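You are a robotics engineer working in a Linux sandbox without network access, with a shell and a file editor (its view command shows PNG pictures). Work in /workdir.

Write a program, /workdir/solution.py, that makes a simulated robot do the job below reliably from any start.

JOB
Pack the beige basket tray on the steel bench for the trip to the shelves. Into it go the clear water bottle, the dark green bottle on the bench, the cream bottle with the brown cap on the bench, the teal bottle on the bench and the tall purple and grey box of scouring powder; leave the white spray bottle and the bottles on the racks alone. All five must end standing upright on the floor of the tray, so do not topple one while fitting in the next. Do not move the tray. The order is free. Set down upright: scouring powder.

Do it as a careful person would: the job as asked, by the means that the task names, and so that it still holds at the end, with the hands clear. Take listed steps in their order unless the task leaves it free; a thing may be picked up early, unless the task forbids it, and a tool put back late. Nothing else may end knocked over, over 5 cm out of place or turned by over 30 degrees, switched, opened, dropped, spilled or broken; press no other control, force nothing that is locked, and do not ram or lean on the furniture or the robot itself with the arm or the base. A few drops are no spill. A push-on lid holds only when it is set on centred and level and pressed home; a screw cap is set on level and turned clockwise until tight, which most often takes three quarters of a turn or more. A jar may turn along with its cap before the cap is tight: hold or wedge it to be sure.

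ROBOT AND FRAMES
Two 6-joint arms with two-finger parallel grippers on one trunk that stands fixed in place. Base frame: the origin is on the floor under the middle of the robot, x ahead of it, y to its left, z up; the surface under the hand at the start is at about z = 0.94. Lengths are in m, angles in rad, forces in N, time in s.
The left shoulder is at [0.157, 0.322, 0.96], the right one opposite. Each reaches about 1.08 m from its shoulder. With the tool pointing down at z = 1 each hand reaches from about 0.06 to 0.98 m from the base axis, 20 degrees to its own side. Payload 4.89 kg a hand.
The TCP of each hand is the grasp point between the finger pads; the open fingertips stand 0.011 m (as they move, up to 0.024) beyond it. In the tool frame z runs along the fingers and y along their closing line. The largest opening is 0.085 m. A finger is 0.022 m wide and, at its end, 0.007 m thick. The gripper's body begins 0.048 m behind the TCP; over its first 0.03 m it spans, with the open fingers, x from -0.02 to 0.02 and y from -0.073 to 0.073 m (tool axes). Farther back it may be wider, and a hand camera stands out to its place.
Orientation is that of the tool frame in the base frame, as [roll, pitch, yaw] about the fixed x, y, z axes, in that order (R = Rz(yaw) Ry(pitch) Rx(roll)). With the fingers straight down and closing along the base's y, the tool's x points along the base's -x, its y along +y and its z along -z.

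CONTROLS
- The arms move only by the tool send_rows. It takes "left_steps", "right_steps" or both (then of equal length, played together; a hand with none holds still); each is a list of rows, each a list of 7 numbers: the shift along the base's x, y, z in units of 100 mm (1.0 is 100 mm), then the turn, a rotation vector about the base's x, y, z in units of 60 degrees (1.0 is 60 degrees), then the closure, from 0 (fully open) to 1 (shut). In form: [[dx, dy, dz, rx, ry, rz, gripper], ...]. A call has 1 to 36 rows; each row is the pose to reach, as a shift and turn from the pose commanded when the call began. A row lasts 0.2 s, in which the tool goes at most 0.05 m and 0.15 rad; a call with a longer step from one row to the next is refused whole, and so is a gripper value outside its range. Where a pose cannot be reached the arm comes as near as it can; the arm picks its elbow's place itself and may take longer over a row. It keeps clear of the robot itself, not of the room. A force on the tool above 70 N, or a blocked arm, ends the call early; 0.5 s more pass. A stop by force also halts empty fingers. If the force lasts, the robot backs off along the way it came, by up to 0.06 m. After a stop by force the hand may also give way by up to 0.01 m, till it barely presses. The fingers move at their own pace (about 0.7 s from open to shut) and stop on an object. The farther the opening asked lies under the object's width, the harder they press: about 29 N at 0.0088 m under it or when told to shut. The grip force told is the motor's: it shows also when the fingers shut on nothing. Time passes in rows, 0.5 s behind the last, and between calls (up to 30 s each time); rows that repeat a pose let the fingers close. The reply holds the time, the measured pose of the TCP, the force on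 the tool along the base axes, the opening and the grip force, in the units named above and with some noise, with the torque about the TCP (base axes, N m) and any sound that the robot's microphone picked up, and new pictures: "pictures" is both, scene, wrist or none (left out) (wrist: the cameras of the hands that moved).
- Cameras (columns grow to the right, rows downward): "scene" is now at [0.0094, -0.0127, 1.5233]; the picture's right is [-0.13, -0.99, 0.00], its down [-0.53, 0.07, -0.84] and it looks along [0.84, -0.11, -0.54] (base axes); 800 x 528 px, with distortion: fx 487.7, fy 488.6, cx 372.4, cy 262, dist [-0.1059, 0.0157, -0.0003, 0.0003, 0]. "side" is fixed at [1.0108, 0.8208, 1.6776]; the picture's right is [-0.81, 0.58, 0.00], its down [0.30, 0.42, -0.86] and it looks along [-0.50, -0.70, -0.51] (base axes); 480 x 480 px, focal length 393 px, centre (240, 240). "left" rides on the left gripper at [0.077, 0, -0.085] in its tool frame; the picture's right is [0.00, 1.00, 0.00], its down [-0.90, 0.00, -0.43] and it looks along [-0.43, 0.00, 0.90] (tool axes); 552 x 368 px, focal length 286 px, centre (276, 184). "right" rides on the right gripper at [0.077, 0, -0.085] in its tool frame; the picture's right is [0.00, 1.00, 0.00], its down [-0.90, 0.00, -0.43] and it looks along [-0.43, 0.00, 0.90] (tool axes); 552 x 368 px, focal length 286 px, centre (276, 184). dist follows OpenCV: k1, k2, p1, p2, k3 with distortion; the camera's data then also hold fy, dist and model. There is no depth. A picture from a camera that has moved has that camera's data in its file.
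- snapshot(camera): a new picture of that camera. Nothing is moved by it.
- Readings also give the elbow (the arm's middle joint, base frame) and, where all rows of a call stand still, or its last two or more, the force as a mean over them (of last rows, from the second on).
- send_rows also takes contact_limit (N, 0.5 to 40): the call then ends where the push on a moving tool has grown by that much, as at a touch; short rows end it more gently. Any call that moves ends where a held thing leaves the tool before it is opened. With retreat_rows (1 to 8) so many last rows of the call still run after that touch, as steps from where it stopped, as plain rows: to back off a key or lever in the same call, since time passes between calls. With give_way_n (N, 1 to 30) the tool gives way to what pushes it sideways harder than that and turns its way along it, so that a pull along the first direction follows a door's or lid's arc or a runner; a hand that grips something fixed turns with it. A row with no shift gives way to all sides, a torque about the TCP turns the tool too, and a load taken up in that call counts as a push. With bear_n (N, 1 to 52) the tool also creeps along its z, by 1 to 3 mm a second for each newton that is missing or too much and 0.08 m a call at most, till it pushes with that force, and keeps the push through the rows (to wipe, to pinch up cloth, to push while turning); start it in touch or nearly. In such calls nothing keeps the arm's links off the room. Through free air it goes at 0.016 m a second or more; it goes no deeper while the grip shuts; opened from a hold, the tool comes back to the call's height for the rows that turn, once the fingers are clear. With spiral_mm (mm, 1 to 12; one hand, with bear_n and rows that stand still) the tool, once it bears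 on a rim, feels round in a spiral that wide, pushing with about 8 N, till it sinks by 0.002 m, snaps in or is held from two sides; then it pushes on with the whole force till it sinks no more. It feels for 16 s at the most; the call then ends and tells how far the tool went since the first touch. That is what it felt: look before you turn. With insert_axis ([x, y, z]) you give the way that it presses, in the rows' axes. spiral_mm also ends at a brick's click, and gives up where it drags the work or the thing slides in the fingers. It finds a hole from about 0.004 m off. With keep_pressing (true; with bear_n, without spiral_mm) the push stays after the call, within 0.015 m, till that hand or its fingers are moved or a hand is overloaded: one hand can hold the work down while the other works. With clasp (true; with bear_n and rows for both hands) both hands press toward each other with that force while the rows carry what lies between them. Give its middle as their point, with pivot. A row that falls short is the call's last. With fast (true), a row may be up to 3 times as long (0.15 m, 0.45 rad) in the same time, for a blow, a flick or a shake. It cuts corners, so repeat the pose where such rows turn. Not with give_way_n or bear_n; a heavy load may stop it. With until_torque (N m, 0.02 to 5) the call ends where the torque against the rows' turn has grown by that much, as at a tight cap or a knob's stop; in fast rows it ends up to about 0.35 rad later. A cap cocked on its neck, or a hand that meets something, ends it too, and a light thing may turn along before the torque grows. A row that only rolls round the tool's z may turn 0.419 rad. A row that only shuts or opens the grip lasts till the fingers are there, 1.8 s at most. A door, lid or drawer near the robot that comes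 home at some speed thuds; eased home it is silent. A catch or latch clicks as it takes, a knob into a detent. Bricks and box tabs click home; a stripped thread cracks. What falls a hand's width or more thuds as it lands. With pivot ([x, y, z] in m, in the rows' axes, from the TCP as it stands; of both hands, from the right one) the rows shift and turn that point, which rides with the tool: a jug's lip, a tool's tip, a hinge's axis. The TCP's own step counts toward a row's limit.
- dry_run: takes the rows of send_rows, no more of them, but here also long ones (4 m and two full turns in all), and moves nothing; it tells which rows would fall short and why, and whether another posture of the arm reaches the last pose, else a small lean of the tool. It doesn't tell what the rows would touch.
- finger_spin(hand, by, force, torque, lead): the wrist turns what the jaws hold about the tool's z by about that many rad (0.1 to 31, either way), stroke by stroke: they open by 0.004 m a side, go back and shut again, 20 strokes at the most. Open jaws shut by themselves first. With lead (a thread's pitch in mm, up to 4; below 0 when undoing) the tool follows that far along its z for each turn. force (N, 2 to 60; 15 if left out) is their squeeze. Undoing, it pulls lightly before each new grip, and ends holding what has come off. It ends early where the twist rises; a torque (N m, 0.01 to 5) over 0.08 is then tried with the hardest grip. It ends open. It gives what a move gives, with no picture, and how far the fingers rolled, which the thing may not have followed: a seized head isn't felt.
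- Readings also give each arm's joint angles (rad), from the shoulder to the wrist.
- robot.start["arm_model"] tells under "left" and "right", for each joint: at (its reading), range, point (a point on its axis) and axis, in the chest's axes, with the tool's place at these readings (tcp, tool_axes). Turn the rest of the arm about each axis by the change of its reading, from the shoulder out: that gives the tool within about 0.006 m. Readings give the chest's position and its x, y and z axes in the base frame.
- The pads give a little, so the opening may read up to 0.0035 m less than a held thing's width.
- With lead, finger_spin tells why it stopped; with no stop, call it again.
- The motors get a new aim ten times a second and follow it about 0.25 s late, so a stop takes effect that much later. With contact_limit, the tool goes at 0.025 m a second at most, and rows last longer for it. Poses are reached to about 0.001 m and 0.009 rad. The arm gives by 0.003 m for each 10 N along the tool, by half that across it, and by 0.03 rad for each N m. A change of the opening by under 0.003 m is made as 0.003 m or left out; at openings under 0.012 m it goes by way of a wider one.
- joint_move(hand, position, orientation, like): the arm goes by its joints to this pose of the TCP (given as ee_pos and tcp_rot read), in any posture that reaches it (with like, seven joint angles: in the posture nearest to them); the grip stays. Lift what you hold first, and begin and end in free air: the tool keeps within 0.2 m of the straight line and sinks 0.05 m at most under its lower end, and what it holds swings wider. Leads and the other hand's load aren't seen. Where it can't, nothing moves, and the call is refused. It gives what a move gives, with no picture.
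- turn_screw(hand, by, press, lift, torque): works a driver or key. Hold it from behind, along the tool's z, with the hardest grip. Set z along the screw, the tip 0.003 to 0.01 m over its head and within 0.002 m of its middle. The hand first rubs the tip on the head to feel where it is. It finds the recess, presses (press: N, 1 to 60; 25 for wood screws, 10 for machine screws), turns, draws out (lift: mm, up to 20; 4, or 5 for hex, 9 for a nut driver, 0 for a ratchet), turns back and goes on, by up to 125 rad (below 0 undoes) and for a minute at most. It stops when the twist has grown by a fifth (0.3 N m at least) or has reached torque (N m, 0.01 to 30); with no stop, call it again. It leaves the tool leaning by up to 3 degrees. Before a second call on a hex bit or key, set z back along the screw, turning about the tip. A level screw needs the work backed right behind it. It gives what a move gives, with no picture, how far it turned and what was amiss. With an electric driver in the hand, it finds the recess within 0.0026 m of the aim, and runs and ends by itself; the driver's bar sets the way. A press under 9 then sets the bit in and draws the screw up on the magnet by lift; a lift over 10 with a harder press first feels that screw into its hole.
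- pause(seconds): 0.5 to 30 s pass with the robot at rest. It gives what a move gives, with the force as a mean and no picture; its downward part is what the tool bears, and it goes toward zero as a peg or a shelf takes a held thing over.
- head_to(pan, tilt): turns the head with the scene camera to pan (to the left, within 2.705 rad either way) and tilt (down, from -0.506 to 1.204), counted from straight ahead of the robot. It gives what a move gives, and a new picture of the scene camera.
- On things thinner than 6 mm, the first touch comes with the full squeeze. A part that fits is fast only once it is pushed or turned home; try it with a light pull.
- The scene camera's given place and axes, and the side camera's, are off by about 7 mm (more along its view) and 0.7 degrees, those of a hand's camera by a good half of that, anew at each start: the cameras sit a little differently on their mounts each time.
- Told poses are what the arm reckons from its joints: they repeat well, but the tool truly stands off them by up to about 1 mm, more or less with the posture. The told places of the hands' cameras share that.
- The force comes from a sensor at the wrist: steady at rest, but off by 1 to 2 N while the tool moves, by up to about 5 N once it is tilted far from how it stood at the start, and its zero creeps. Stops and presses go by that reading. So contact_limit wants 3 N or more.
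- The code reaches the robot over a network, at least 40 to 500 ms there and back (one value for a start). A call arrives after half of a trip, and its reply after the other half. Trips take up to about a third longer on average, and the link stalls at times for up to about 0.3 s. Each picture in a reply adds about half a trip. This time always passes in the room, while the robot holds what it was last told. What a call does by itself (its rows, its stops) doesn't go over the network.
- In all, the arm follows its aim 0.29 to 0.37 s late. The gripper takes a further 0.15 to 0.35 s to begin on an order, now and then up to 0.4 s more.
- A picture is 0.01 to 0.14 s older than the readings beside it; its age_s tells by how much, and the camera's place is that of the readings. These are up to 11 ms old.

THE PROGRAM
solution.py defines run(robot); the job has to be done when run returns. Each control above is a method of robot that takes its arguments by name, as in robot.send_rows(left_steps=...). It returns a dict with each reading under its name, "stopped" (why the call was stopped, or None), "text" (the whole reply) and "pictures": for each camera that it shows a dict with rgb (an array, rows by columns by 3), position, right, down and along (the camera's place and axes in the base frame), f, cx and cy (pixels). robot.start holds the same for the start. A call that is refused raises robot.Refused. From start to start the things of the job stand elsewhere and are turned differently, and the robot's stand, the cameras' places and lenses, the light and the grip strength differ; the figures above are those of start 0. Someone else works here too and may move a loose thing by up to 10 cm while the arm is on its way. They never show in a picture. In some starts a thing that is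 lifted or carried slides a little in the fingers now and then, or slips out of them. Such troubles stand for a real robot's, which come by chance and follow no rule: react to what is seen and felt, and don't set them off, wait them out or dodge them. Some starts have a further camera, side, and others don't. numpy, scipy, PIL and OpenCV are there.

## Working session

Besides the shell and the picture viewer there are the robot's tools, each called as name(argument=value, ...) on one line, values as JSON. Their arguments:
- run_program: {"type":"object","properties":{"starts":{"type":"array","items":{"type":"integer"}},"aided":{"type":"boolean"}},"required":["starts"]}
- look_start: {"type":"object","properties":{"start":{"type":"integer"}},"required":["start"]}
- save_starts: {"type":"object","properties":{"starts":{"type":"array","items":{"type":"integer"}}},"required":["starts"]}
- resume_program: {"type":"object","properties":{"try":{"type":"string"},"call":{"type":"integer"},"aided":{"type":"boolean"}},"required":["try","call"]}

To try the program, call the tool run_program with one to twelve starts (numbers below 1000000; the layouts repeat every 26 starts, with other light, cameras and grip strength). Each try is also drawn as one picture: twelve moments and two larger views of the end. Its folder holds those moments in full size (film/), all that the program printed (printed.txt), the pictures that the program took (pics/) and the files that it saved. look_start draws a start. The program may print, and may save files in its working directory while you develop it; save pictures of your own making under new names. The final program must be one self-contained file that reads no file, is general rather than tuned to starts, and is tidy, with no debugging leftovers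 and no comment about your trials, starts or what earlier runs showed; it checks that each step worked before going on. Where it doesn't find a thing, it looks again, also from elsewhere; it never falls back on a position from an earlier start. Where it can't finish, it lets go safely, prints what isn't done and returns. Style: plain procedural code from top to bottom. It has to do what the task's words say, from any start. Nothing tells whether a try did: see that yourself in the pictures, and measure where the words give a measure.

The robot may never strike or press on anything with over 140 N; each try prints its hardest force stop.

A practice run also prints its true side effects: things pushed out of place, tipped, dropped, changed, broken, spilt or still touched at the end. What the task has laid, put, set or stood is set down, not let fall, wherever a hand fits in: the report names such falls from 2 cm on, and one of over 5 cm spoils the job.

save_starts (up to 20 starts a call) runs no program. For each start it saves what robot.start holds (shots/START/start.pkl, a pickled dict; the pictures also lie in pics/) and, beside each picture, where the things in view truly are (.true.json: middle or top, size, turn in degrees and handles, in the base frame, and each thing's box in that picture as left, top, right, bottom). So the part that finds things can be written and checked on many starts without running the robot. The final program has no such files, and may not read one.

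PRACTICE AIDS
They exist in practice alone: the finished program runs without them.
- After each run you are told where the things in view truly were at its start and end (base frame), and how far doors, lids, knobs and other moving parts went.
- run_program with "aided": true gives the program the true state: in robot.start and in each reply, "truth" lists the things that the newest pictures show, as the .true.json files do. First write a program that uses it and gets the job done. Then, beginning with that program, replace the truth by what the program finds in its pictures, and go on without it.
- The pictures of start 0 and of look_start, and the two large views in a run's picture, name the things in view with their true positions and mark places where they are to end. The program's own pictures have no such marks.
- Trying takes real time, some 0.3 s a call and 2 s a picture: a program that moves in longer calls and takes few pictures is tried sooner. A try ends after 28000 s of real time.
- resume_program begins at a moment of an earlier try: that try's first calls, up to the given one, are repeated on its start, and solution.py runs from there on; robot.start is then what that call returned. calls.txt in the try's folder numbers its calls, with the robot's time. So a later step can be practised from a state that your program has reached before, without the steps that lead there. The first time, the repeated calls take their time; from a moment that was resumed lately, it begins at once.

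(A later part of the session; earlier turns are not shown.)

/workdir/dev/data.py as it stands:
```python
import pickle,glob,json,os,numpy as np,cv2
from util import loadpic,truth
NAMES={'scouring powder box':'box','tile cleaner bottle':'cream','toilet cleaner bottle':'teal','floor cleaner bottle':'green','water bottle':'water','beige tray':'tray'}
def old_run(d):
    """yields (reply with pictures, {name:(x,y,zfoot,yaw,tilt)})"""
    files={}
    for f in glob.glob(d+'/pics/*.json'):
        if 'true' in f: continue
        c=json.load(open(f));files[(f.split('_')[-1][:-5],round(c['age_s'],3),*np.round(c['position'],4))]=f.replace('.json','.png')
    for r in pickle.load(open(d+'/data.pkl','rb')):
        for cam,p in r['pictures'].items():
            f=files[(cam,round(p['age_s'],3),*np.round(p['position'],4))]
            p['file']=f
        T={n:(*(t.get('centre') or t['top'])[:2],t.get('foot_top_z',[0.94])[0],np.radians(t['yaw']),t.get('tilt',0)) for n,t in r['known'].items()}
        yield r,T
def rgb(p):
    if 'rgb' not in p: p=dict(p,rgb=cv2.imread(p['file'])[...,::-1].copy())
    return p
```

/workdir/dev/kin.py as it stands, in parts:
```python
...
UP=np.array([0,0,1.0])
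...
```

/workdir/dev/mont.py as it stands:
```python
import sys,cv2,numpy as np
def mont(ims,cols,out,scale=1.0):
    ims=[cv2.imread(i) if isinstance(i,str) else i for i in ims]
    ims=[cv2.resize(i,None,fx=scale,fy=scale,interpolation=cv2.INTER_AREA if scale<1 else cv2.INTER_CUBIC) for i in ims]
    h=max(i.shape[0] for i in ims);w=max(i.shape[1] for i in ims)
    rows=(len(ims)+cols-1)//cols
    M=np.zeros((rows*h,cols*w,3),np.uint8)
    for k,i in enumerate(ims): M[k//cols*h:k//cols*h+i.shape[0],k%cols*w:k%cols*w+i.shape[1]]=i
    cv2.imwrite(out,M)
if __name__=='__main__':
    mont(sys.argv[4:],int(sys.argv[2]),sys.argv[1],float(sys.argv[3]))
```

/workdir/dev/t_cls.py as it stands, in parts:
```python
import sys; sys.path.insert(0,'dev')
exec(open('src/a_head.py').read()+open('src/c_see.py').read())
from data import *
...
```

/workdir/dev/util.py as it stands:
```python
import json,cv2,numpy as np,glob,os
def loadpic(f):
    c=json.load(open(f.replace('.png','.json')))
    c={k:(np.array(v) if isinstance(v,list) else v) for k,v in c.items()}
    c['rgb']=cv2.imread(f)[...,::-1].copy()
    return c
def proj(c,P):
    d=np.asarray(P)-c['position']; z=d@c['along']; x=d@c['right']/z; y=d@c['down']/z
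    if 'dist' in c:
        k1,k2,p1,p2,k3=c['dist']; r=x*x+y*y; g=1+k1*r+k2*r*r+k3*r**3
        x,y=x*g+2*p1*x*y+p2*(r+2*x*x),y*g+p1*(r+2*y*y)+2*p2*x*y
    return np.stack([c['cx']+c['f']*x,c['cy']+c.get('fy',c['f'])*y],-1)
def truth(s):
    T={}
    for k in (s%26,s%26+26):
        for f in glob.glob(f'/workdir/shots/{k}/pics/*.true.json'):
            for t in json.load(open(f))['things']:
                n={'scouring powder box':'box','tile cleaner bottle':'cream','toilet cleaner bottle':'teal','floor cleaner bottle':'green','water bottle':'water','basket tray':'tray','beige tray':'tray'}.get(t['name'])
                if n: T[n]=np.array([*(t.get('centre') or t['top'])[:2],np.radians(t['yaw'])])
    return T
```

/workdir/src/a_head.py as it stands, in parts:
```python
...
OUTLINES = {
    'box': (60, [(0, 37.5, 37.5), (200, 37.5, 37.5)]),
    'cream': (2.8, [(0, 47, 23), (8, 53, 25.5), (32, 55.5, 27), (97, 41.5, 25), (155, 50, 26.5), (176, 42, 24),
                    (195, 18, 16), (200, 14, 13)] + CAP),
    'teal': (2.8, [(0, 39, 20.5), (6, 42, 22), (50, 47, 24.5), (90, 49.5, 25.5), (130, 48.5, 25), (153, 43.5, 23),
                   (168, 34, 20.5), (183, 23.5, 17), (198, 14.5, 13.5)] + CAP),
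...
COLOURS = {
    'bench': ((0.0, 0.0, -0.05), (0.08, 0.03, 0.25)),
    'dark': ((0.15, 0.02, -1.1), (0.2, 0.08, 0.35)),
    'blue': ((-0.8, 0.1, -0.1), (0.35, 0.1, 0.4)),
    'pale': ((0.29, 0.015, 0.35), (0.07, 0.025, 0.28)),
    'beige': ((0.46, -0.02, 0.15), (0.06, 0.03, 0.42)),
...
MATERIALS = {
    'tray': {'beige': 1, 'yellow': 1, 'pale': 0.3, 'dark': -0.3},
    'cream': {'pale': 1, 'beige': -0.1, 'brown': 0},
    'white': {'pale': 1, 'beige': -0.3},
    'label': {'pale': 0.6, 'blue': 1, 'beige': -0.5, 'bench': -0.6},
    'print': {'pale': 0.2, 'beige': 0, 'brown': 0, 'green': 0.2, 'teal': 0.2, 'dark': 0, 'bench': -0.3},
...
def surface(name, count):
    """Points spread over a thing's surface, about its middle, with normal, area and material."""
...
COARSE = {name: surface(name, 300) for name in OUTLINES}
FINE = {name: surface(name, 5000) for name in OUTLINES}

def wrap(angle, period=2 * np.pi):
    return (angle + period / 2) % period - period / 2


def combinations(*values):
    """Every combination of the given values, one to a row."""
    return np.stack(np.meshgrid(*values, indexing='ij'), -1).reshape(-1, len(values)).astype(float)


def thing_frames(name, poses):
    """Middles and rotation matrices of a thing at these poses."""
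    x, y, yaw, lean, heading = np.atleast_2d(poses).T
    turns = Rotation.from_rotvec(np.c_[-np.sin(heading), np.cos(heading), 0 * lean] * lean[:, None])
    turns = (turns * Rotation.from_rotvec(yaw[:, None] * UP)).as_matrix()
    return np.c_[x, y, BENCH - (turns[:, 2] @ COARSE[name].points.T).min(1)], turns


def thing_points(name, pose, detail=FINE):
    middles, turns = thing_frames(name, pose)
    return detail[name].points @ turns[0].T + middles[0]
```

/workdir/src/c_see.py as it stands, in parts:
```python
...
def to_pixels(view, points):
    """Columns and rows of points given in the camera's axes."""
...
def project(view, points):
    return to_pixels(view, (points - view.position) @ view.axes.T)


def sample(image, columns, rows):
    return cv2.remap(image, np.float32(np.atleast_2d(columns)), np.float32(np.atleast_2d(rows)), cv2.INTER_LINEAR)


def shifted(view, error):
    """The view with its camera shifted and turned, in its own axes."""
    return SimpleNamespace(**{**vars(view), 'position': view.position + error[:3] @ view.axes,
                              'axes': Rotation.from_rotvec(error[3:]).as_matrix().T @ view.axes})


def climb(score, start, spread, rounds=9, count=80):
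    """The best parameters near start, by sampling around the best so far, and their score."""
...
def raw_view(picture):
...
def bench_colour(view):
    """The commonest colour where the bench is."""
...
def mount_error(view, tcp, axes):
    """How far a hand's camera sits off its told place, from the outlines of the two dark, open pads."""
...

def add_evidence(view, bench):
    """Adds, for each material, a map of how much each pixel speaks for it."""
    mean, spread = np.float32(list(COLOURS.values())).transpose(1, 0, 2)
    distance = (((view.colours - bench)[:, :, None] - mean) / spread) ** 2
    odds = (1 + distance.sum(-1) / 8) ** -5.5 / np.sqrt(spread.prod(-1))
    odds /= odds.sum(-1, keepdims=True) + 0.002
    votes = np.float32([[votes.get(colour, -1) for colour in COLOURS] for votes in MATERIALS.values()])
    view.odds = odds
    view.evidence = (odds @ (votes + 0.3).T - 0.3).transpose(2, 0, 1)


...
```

View /workdir/dev/m.png

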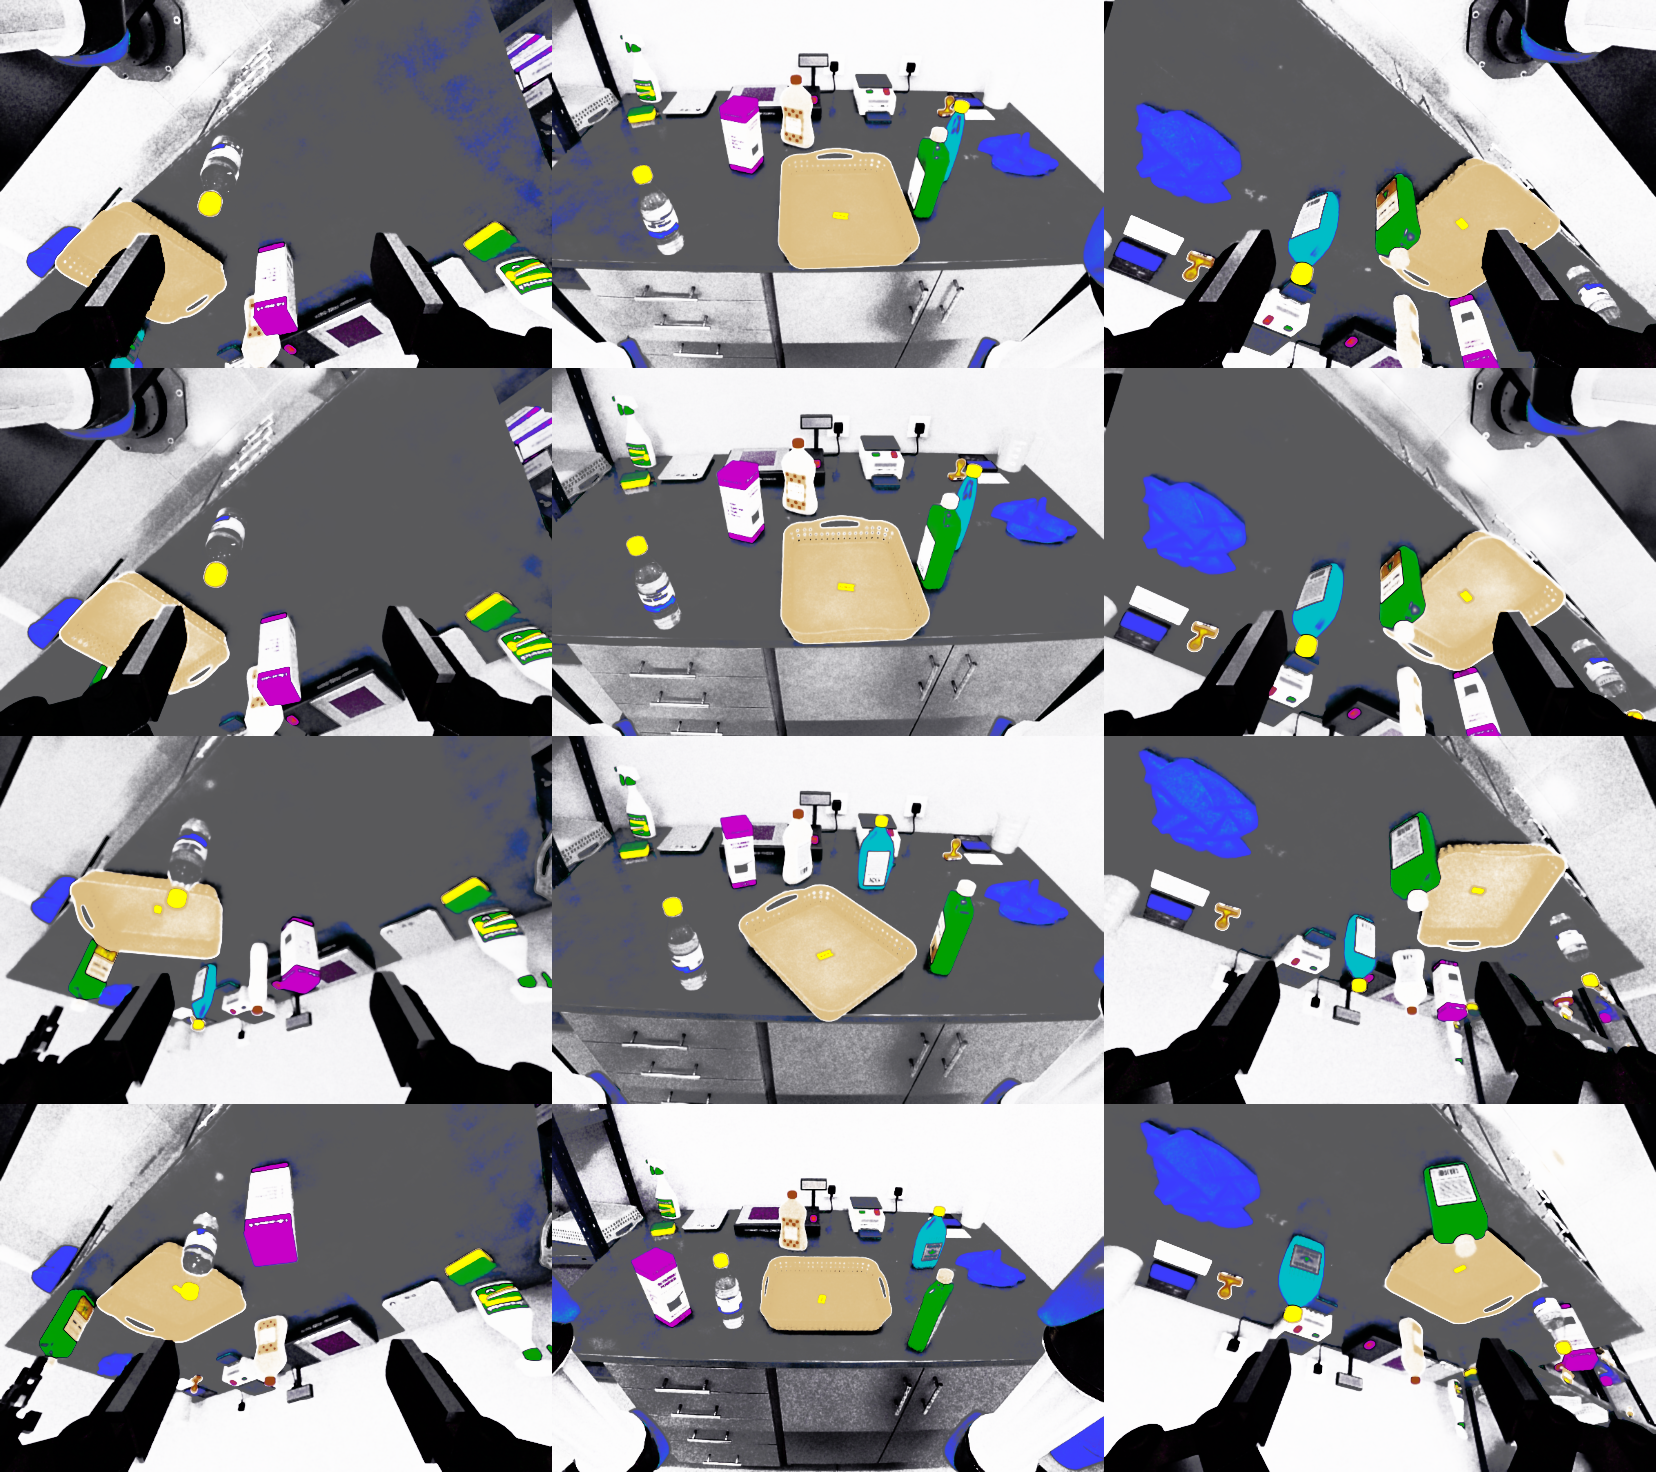

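```bash
cd /workdir; cat > src/b_arm.py <<'E'
# ---------------------------------------------------------------- arms

SIDE = {'left': -1, 'right': 1}
ARM_BASE = np.array([0.06, -0.42, 0.96])
UPPER_ARM, FOREARM, WRIST_1, WRIST_2, WRIST_3 = 0.425, 0.392, 0.134, 0.1, 0.242
JOINT_LOW = np.array([-2.0, -0.75, 0.36, -0.3, 0.5, -2.9])
JOINT_HIGH = np.array([2.0, 1.4, 2.4, 3.5, 2.4, 2.9])
OPEN = 0.085


def tool_axes(poses):
    """The tool's x, y and z, as columns, at these hand poses."""
    azimuth, tilt = poses[..., 3], poses[..., 4]
    ahead = np.stack([np.cos(azimuth), np.sin(azimuth), 0 * tilt], -1)
    along = np.sin(tilt)[..., None] * ahead - np.cos(tilt)[..., None] * UP
    across = np.cross(UP, ahead)
    return np.stack([np.cross(across, along), across, along], -1)


def arm_posture(hand, poses):
    """Joint angles, and balls (centres, radii) that cover the arm's links, at these hand poses."""
    mirror = np.array([1, SIDE[hand], 1])
    axes = tool_axes(poses)
    x, z = axes[..., 0] * mirror, axes[..., 2] * mirror
    wrist = poses[..., :3] * mirror - ARM_BASE - WRIST_3 * z
    swing = np.arctan2(wrist[..., 1], wrist[..., 0])
    swing -= np.arcsin(np.minimum(WRIST_1 / np.hypot(wrist[..., 0], wrist[..., 1]), 1))
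    out = np.stack([np.cos(swing), np.sin(swing), 0 * swing], -1)
    side = np.cross(UP, out)
    pitch = np.arctan2(-(z * out).sum(-1), -z[..., 2])
    link = np.cos(pitch)[..., None] * out - np.sin(pitch)[..., None] * UP
    knuckle = wrist - WRIST_2 * link
    reach, height = (knuckle * out).sum(-1), knuckle[..., 2]
    bend = np.arccos(np.clip((reach ** 2 + height ** 2 - UPPER_ARM ** 2 - FOREARM ** 2) / (2 * UPPER_ARM * FOREARM), -1, 1))
    lift = np.arctan2(reach, height) - np.arctan2(FOREARM * np.sin(bend), UPPER_ARM + FOREARM * np.cos(bend))
    joints = np.stack([swing, lift, bend, lift + bend - pitch, np.arccos(np.clip((z * side).sum(-1), -1, 1)),
                       np.arctan2((np.cross(x, link) * z).sum(-1), -(link * x).sum(-1))], -1)
    elbow = UPPER_ARM * (np.sin(lift)[..., None] * out + np.cos(lift)[..., None] * UP)
    forearm_end = knuckle - WRIST_1 * side
    links = [(0.5 * elbow + 0.138 * side, elbow + 0.138 * side, 4, 0.06), (elbow + 0.17 * side, elbow, 4, 0.066),
             (elbow, forearm_end, 10, 0.048), (forearm_end - 0.025 * side, knuckle, 4, 0.048),
             (knuckle - 0.025 * link, wrist, 4, 0.048), (wrist - 0.025 * z, wrist + 0.125 * z, 5, 0.048)]
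    centres = np.concatenate([np.linspace(a, b, count, axis=-2) for a, b, count, _ in links], -2)
    return joints, (centres + ARM_BASE) * mirror, np.concatenate([[radius] * count for _, _, count, radius in links])


def in_reach(hand, poses):
    joints = arm_posture(hand, poses)[0]
    return ((joints > JOINT_LOW) & (joints < JOINT_HIGH)).all(-1)


def fingertip(opening):
    """How far the fingertips stand beyond the TCP."""
    return np.interp(opening, (0.03, 0.06, OPEN), (0.0237, 0.0195, 0.011))


def robot_balls(hand, poses, opening):
    """Balls (centres, radii) that cover the hand, its camera and the arm."""
    tip, half = fingertip(opening), opening / 2
    finger = [(x, half + 0.006, tip - back, 0.007) for x in (-0.005, 0.005) for back in (0.006, 0.018, 0.03)]
    finger += [(0, half + 0.014, tip - 0.046, 0.016), (0, 0.034 + 0.47 * half, -0.063, 0.021), (0, 0.025, -0.072, 0.023)]
    body = [(0.08, 0, -0.095, 0.022), (0.05, 0, -0.11, 0.018), (-0.05, 0, -0.1, 0.033), (0, 0, -0.1, 0.042)]
    balls = np.vstack([finger, np.multiply(finger, (1, -1, 1, 1)), body])
    centres = poses[..., None, :3] + balls[:, :3] @ np.swapaxes(tool_axes(poses), -1, -2)
    _, arm_centres, arm_radii = arm_posture(hand, poses)
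    return np.concatenate([centres, arm_centres], -2), np.r_[balls[:, 3], arm_radii]


def measured_pose(reply, hand):
    axes = Rotation.from_euler('xyz', reply[hand + '_tcp_rot']).as_matrix()
    return np.r_[reply[hand + '_ee_pos'], np.arctan2(-axes[0, 1], axes[1, 1]), np.arctan2(-axes[2, 0], -axes[2, 2])]


E
cat >> src/c_see.py <<'E'


def hull_mask(view, points):
    """The pixels within the outline of these points."""
    mask = np.zeros(view.size, np.uint8)
    points = points[(points - view.position) @ view.axes[2] > 0.02]
    if len(points):
        cv2.fillConvexPoly(mask, cv2.convexHull(np.int32(np.round(np.c_[project(view, points)]))), 1)
    return cv2.dilate(mask, np.ones((5, 5), np.uint8)) > 0


def robot_mask(view, camera, reply):
    """The pixels that the robot's own arms and fingers cover."""
    mask = np.zeros(view.size, np.uint8)
    for hand in SIDE:
        pose, opening = measured_pose(reply, hand), reply[hand + '_width']
        if hand == camera:
            tip, half = fingertip(opening), opening / 2
            pad = np.vstack([combinations((-0.011, 0.011), (half, half + 0.009), tip),
                             combinations((-0.012, 0.014), (half, half + 0.024), tip - 0.045)])
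            link = combinations((-0.018, 0.018), (half - 0.003, half + 0.03, 0.09), (tip - 0.047, -0.065))
            for part in (pad, link, pad * (1, -1, 1), link * (1, -1, 1)):
                mask |= hull_mask(view, part @ tool_axes(pose).T + pose[:3])
            continue
        centres, radii = robot_balls(hand, pose, opening)
        centres = (centres - view.position) @ view.axes.T
        for column, row, depth, radius in zip(*to_pixels(view, centres), centres[:, 2], radii):
            if depth > radius:
                cv2.circle(mask, (int(column), int(row)), int(1.25 * view.fx * (radius + 0.004) / depth), 1, -1)
    return mask > 0
E
cat > dev/lib.py <<'E'
import sys,glob; sys.path.insert(0,'/workdir/dev')
exec(''.join(open(f).read() for f in sorted(glob.glob('/workdir/src/*.py'))))
from data import old_run,rgb
from mont import mont
import time,pickle
E
cat > dev/t_mask.py <<'E'
exec(open('dev/lib.py').read())
ims=[]
for s in (0,1,5):
    st=pickle.load(open(f'shots/{s}/start.pkl','rb'))
    for c in ('scene','side','right'):
        if c not in st['pictures']: c='left'
        p=st['pictures'][c];v=raw_view(p)
        if c in SIDE:
            pose=measured_pose(st,c);e,q=mount_error(v,pose[:3],tool_axes(pose));print(np.round(e*1000,1),q);v=shifted(v,e)
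        m=robot_mask(v,c,st);im=p['rgb'][...,::-1].copy()
        cv2.drawContours(im,cv2.findContours(np.uint8(m),cv2.RETR_LIST,cv2.CHAIN_APPROX_NONE)[0],-1,(0,0,255),1)
        ims.append(cv2.resize(im,(600,400)))
mont(ims,3,'dev/m.png')
E
python3 dev/t_mask.py
```

```text
[-0.5 -1.4  5.9  0.   0.   0. ] 0.78211665
[-2.1 -0.7 -2.   0.   0.   0. ] 0.7780988
[ 2.8 -0.8  1.6  0.   0.   0. ] 0.8061013
```

View /workdir/dev/m.png

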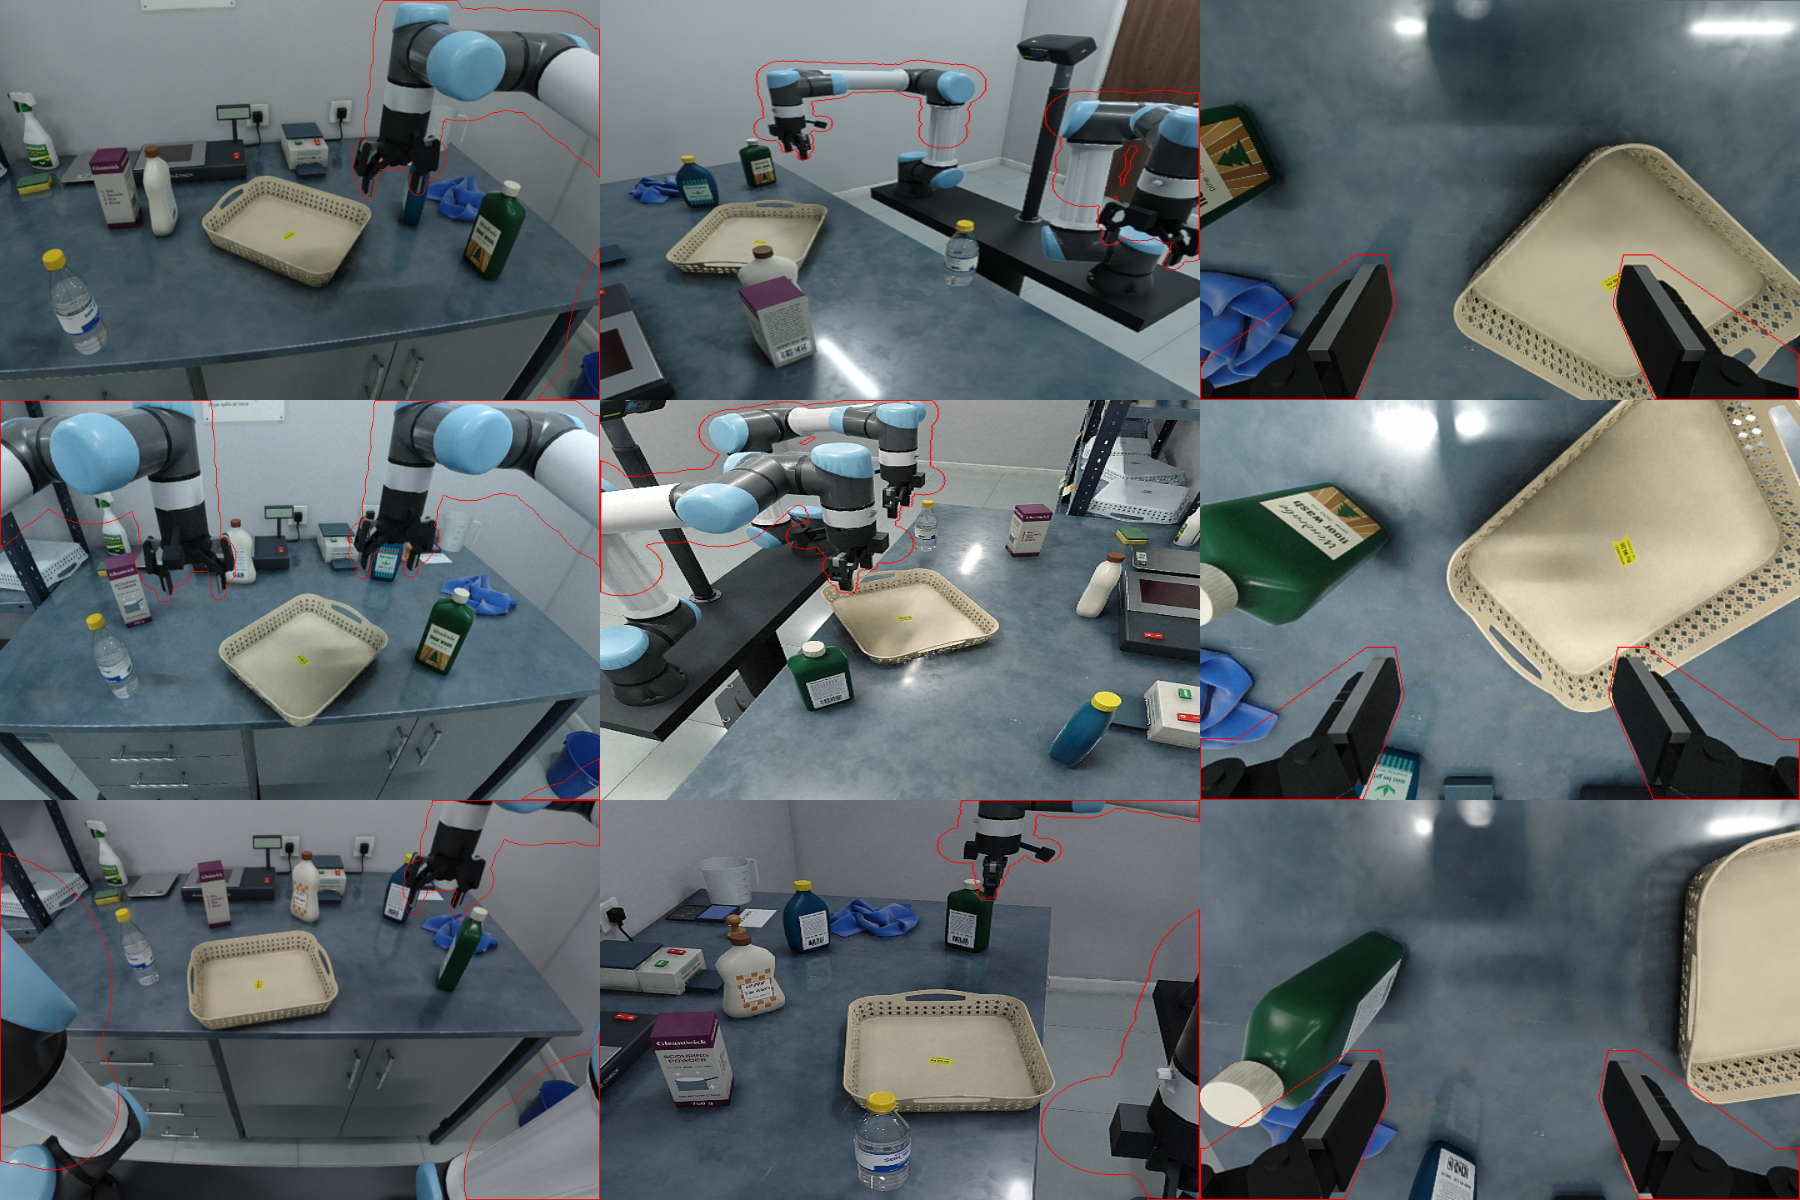

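```bash
cd /workdir; python3 - <<'E'
s=open('src/c_see.py').read()
a=s.index('def add_evidence'); b=s.index('def hull_mask')
s=s[:a]+s[b:]
s+='''

def evidence_maps(view, bench):
    """For each material, a map of how much each pixel speaks for it; the last map is all ones."""
    odds = []
    for mean, spread in COLOURS.values():
        scaled = cv2.transform(view.colours, np.c_[np.eye(3), -(bench + mean)] / np.array(spread)[:, None])
        odds.append((1 + cv2.transform(scaled * scaled, np.ones((1, 3)) / 8)) ** -5.5 / np.prod(spread) ** 0.5)
    odds = np.float32(odds) / (np.float32(odds).sum(0) + 0.002)
    votes = np.float32([[votes.get(colour, -1) for colour in COLOURS] for votes in MATERIALS.values()])
    return np.vstack([np.tensordot(votes + 0.3, odds, 1) - 0.3, np.ones_like(odds[:1])])


def make_views(cell, reply):
    """The reply's pictures, with their cameras' errors taken out, ready for matching."""
    views = []
    for camera, picture in reply['pictures'].items():
        if camera in cell.errors:
            view = shifted(raw_view(picture), cell.errors[camera])
            view.camera, view.robot = camera, robot_mask(view, camera, reply)
            view.evidence = evidence_maps(view, cell.bench[camera])
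            views.append(view)
    return views


def sights(cell, name, views, blur, pose=None):
    """The views, each with its evidence as one tall image, neutral where the thing at this pose is hidden."""
    result = []
    for view in views:
        hidden = view.robot.copy()
        hidden[[0, -1]] = True
        for other, other_pose in cell.poses.items():
            if pose is not None and other not in (name, 'tray'):
                ranges = [np.linalg.norm(p[:2] - view.position[:2]) for p in (other_pose, pose)]
                if name == 'tray' or ranges[0] < ranges[1]:
                    hidden |= hull_mask(view, thing_points(other, other_pose, COARSE))
        result.append((view, cv2.GaussianBlur((view.evidence * ~hidden).reshape(-1, view.size[1]), (0, 0), blur)))
    return result


def match(shape, middles, turns, view, maps):
    """For each placing of a shape and each material: the evidence under it, its pixels, and those in sight."""
    turns = np.float32(view.axes @ turns).transpose(0, 2, 1)
    points = shape.points @ turns + np.float32((middles - view.position) @ view.axes.T)[:, None]
    facing = -np.einsum('kij,kij->ki', shape.normals @ turns, points)
    facing = np.abs(facing) if shape.two_sided else np.maximum(facing, 0)
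    pixels = facing * shape.area * view.fx ** 2 / np.maximum(points[..., 2], 0.05) ** 3
    columns, rows = to_pixels(view, points)
    rows = np.clip(rows, 0, view.size[0] - 1)
    parts = np.eye(len(MATERIALS), dtype=np.float32)[shape.material]
    evidence = sample(maps, columns, rows + np.float32(shape.material * view.size[0]))
    in_sight = sample(maps, columns, rows + len(MATERIALS) * view.size[0])
    return np.array([evidence * pixels, pixels, in_sight * pixels]) @ parts


def likeness(name, poses, seen, detail=FINE):
    """How well each pose explains the pictures, what a perfect match would score, and the share in sight."""
    middles, turns = thing_frames(name, poses)
    evidence, pixels, in_sight = np.stack([match(detail[name], middles, turns, *sight) for sight in seen], 1)
    best = np.array([max(votes.values()) for votes in MATERIALS.values()])
    weight = (pixels + 40) ** -0.5
    return (evidence * weight).sum((0, 2)), (in_sight * best * weight).sum((0, 2)), (in_sight.sum(2) / pixels.sum(2)).max(0)


def fit(name, pose, seen, spread, detail=FINE):
    """The pose near this one whose outline fits the pictures best; spread is in m."""
    def score(poses):
        frames = thing_frames(name, poses)
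        return sum(match(detail[name], *frames, *sight)[0].sum(1) for sight in seen)

    turn = {'tray': 5, 'water': 0, 'box': 20}.get(name, 30)
    fallen = 10 * (pose[3] > 0)
    return climb(score, pose, spread * np.array([1, 1, turn, fallen, fallen]))[0]


def search(cell, name, views, fallen):
    """The likeliest pose of a thing anywhere on the bench, among the upright or the fallen ones."""
    xs, ys = np.arange(0.3, 1.16, 0.018), np.arange(-0.8, 0.8, 0.018)
    yaws = {'water': [0], 'box': [0, 0.8], 'tray': np.arange(8) * np.pi / 8}.get(name, np.arange(4) * np.pi / 4)
    if fallen:
        poses = combinations(xs[::2], ys[::2], [0] if name in ('box', 'water') else [0, np.pi / 2], (0.6, 1.1, np.pi / 2),
                             np.arange(16) * np.pi / 8)
        poses[:, 2] += poses[:, 4]
    else:
        poses = combinations(xs, ys, yaws, 0, 0)
    seen = sights(cell, name, views, 3)
    scores = np.concatenate([likeness(name, part, seen, COARSE)[0] for part in np.array_split(poses, len(poses) // 300)])
    found = []
    for _ in range(6 if fallen else 3):
        pose = poses[scores.argmax()]
        near = np.linalg.norm(poses[:, :2] - pose[:2], axis=1) < 0.06
        scores[near & (np.abs(wrap(poses[:, 4] - pose[4])) < 0.5) & (poses[:, 3] == pose[3])] = -np.inf
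        spread = [0.012, 0.012, 0.25, 0.15 * fallen, 0.15 * fallen]
        found.append(climb(lambda tries: likeness(name, tries, seen, COARSE)[0], pose, spread, 6))
    return max(found, key=lambda pair: pair[1])[0]
'''
open('src/c_see.py','w').write(s)
s=open('src/a_head.py').read()
s=s.replace("'blue': ((-0.8, 0.1, -0.1), (0.35, 0.1, 0.4))","'blue': ((-0.9, 0.12, -0.1), (0.3, 0.08, 0.4))").replace("FINE = {name: surface(name, 5000)","FINE = {name: surface(name, 4000)").replace("'bench': ((0.0, 0.0, -0.05), (0.08, 0.03, 0.25))","'bench': ((-0.03, 0.0, -0.05), (0.1, 0.03, 0.25))")
open('src/a_head.py','w').write(s)
E
cat > dev/t_fit.py <<'E'
exec(open('dev/lib.py').read())
def perr(n,p,t):
    per={'box':np.pi/2}.get(n,np.pi)
    return np.r_[(p[:2]-t[:2])*1000,0 if n=='water' else np.degrees(wrap(p[2]-t[3],per))]
E1=[];E2=[];E3=[]
for d in sys.argv[1:]:
    cell=SimpleNamespace(errors={},bench={},poses={});views=[]
    for r,T in old_run(d):
        if r['time']==0: continue
        r['pictures']={c:rgb(p) for c,p in r['pictures'].items()}
        for c,p in r['pictures'].items():
            v=raw_view(p);cell.bench[c]=bench_colour(v);cell.errors[c]=np.zeros(6)
            if c in SIDE:
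                pose=measured_pose(r,c);cell.errors[c],q=mount_error(v,pose[:3],tool_axes(pose))
        views+=make_views(cell,r)
        if len(views)==3: break
    t0=time.time()
    for n in OUTLINES: cell.poses[n]=search(cell,n,views,False)
    t1=time.time()
    e1=[perr(n,cell.poses[n],T[n]) for n in OUTLINES]
    for n in OUTLINES: cell.poses[n]=fit(n,cell.poses[n],sights(cell,n,views[:2],0.8,cell.poses[n]),0.006)
    e2=[perr(n,cell.poses[n],T[n]) for n in OUTLINES]
    t2=time.time()
    q=[likeness(n,cell.poses[n],sights(cell,n,views,0.8,cell.poses[n])) for n in OUTLINES]
    print(d[5:],f'{t1-t0:.1f} {t2-t1:.1f}',' | '.join(f'{n} {a[0]:.0f},{a[1]:.0f},{a[2]:.0f} > {e[0]:.0f},{e[1]:.0f},{e[2]:.0f} q{k[0][0]/k[1][0]:.2f}' for n,a,e,k in zip(OUTLINES,e1,e2,q)))
    E1.append(e1);E2.append(e2)
for E in (E1,E2): print(np.round(np.sqrt(np.mean(np.square(E),0)),1).tolist())
E
python3 dev/t_fit.py runs/005_* runs/007_*
```

```text
005_start10 8.4 2.3 box 0,-1,-10 > 5,-4,-2 q0.56 | cream 4,-1,9 > 3,-8,-17 q0.57 | teal -0,-1,2 > 6,-6,-3 q0.40 | green -2,-3,-2 > 1,-6,-1 q0.45 | water -1,6,0 > 3,-0,0 q0.44 | tray -1,2,0 > 4,-6,-0 q0.75
005_start11 7.2 2.5 box 8,-2,-3 > 4,-2,-1 q0.69 | cream 257,-816,-62 > 261,-808,-32 q0.50 | teal 4,1,-6 > -6,-9,-1 q0.35 | green 6,6,1 > -0,-7,-7 q0.31 | water 4,-3,0 > 4,-2,0 q0.60 | tray 8,-1,-1 > 2,-9,2 q0.84
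005_start13 7.6 2.5 box -1,11,-5 > 1,1,-5 q0.50 | cream 310,-831,-51 > 283,-829,-34 q0.48 | teal 8,8,-0 > 5,1,2 q0.38 | green 4,11,5 > 5,2,1 q0.53 | water 0,10,0 > 1,2,0 q0.39 | tray 3,13,0 > -2,2,-0 q0.74
005_start14 8.0 2.7 box 0,-4,16 > 4,-4,-0 q0.62 | cream 1,2,-3 > 1,-2,-2 q0.62 | teal -3,0,11 > -0,-0,3 q0.66 | green -1,1,8 > 2,-0,-1 q0.56 | water -1,2,0 > 2,-4,0 q0.49 | tray 1,1,1 > 5,-3,-0 q0.86
005_start15 8.0 2.6 box 29,-7,-3 > 30,-15,5 q0.48 | cream 9,-5,11 > 2,-4,5 q0.63 | teal 7,-2,13 > 1,-2,6 q0.64 | green 3,-1,3 > 2,2,4 q0.58 | water 5,-1,0 > 1,1,0 q0.41 | tray 13,0,-1 > -0,3,0 q0.66
005_start16 8.1 2.6 box 4,-4,-6 > 2,-4,-1 q0.75 | cream 2,-2,-3 > -0,-4,-1 q0.68 | teal -1,-3,9 > -10,-11,-15 q0.47 | green 1,-1,5 > -4,-7,-6 q0.47 | water 2,-3,0 > 1,-1,0 q0.57 | tray 3,-4,-1 > -26,-4,-1 q0.73
005_start3 7.7 2.6 box -1,-1,0 > 1,-5,-2 q0.74 | cream -3,-3,-6 > -4,-7,-3 q0.65 | teal -7,-5,-2 > -7,-6,-4 q0.58 | green -3,-1,11 > 0,-4,-0 q0.56 | water -1,-1,0 > -0,-5,0 q0.57 | tray 0,-5,0 > -1,-5,-0 q0.89
005_start33 7.3 2.6 box -3,-2,-6 > -2,-2,-3 q0.69 | cream -2,0,-16 > -3,-1,-0 q0.71 | teal -5,-1,8 > -0,3,2 q0.61 | green -2,-2,6 > -1,2,1 q0.58 | water -2,-1,0 > -1,2,0 q0.47 | tray -0,2,1 > -3,3,-2 q0.77
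005_start4 7.8 2.6 box 6,-4,5 > -1,-1,-0 q0.51 | cream -5,-7,-0 > -1,-1,6 q0.67 | teal -5,-9,0 > 1,-1,8 q0.50 | green -5,-7,10 > 1,-1,2 q0.48 | water 1,-5,0 > -2,-2,0 q0.58 | tray 1,-5,-0 > -0,-0,0 q0.87
005_start59 8.2 2.4 box 9,-0,-6 > 2,-10,-1 q0.52 | cream -595,-58,-13 > -589,-43,-32 q0.40 | teal 11,-1,6 > -3,-8,2 q0.34 | green 11,0,2 > 0,-8,0 q0.38 | water 3,-1,0 > 0,-4,0 q0.47 | tray 15,2,3 > -3,-9,-1 q0.83
005_start8 9.0 2.9 box -3,-6,-0 > 1,-3,-2 q0.67 | cream 3,-4,8 > 0,-1,7 q0.75 | teal -1,-5,3 > -0,1,3 q0.58 | green 0,-5,9 > 1,2,3 q0.54 | water -2,-4,0 > 0,0,0 q0.60 | tray 2,-6,-1 > -2,3,2 q0.85
005_start9 9.1 3.4 box 2,0,1 > 1,1,1 q0.70 | cream 6,3,-3 > 4,2,0 q0.70 | teal 3,2,-4 > 1,1,-2 q0.74 | green 3,4,6 > 3,2,-2 q0.51 | water 2,0,0 > 2,1,0 q0.55 | tray 7,-1,1 > 7,2,1 q0.76
007_start59 10.1 4.6 box 10,-0,-8 > 1,-7,-2 q0.55 | cream -609,-43,-19 > -601,-35,-41 q0.37 | teal 9,-2,5 > -3,-7,2 q0.39 | green 12,-0,-1 > -2,-8,1 q0.40 | water 3,1,0 > -1,-1,0 q0.50 | tray 16,-1,-0 > -3,-6,-0 q0.82
007_start7 10.6 3.1 box 9,-5,-10 > 3,-4,-1 q0.68 | cream 12,-5,-25 > 6,-7,-33 q0.56 | teal 1,-3,8 > -1,-1,2 q0.62 | green 6,-5,3 > 0,-1,-0 q0.63 | water 3,-5,0 > 1,-1,0 q0.51 | tray 9,-2,2 > 0,-1,-1 q0.74
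007_start8 8.6 2.9 box -3,-2,2 > 0,-2,-2 q0.70 | cream 4,-3,9 > -1,-1,4 q0.67 | teal -3,-4,3 > 1,2,2 q0.55 | green 1,-4,10 > 1,2,5 q0.54 | water -3,-4,0 > -1,0,0 q0.64 | tray 1,-3,1 > -3,4,1 q0.85
007_start9 8.3 2.4 box 0,0,1 > -0,3,0 q0.72 | cream 5,4,-1 > 3,2,-1 q0.67 | teal 0,2,-14 > -0,2,-2 q0.73 | green 3,3,4 > 1,2,-1 q0.54 | water 2,0,0 > 1,2,0 q0.50 | tray 5,-0,0 > 5,1,0 q0.78
[[8.9, 4.3, 6.7], [235.5, 291.8, 22.8], [5.3, 3.9, 7.2], [5.2, 4.5, 6.3], [2.6, 3.8, 0.0], [7.5, 4.3, 1.1]]
[[8.0, 5.5, 2.2], [231.3, 289.7, 19.9], [4.0, 5.1, 4.9], [2.0, 4.4, 3.1], [1.6, 2.2, 0.0], [7.3, 4.6, 0.9]]
```

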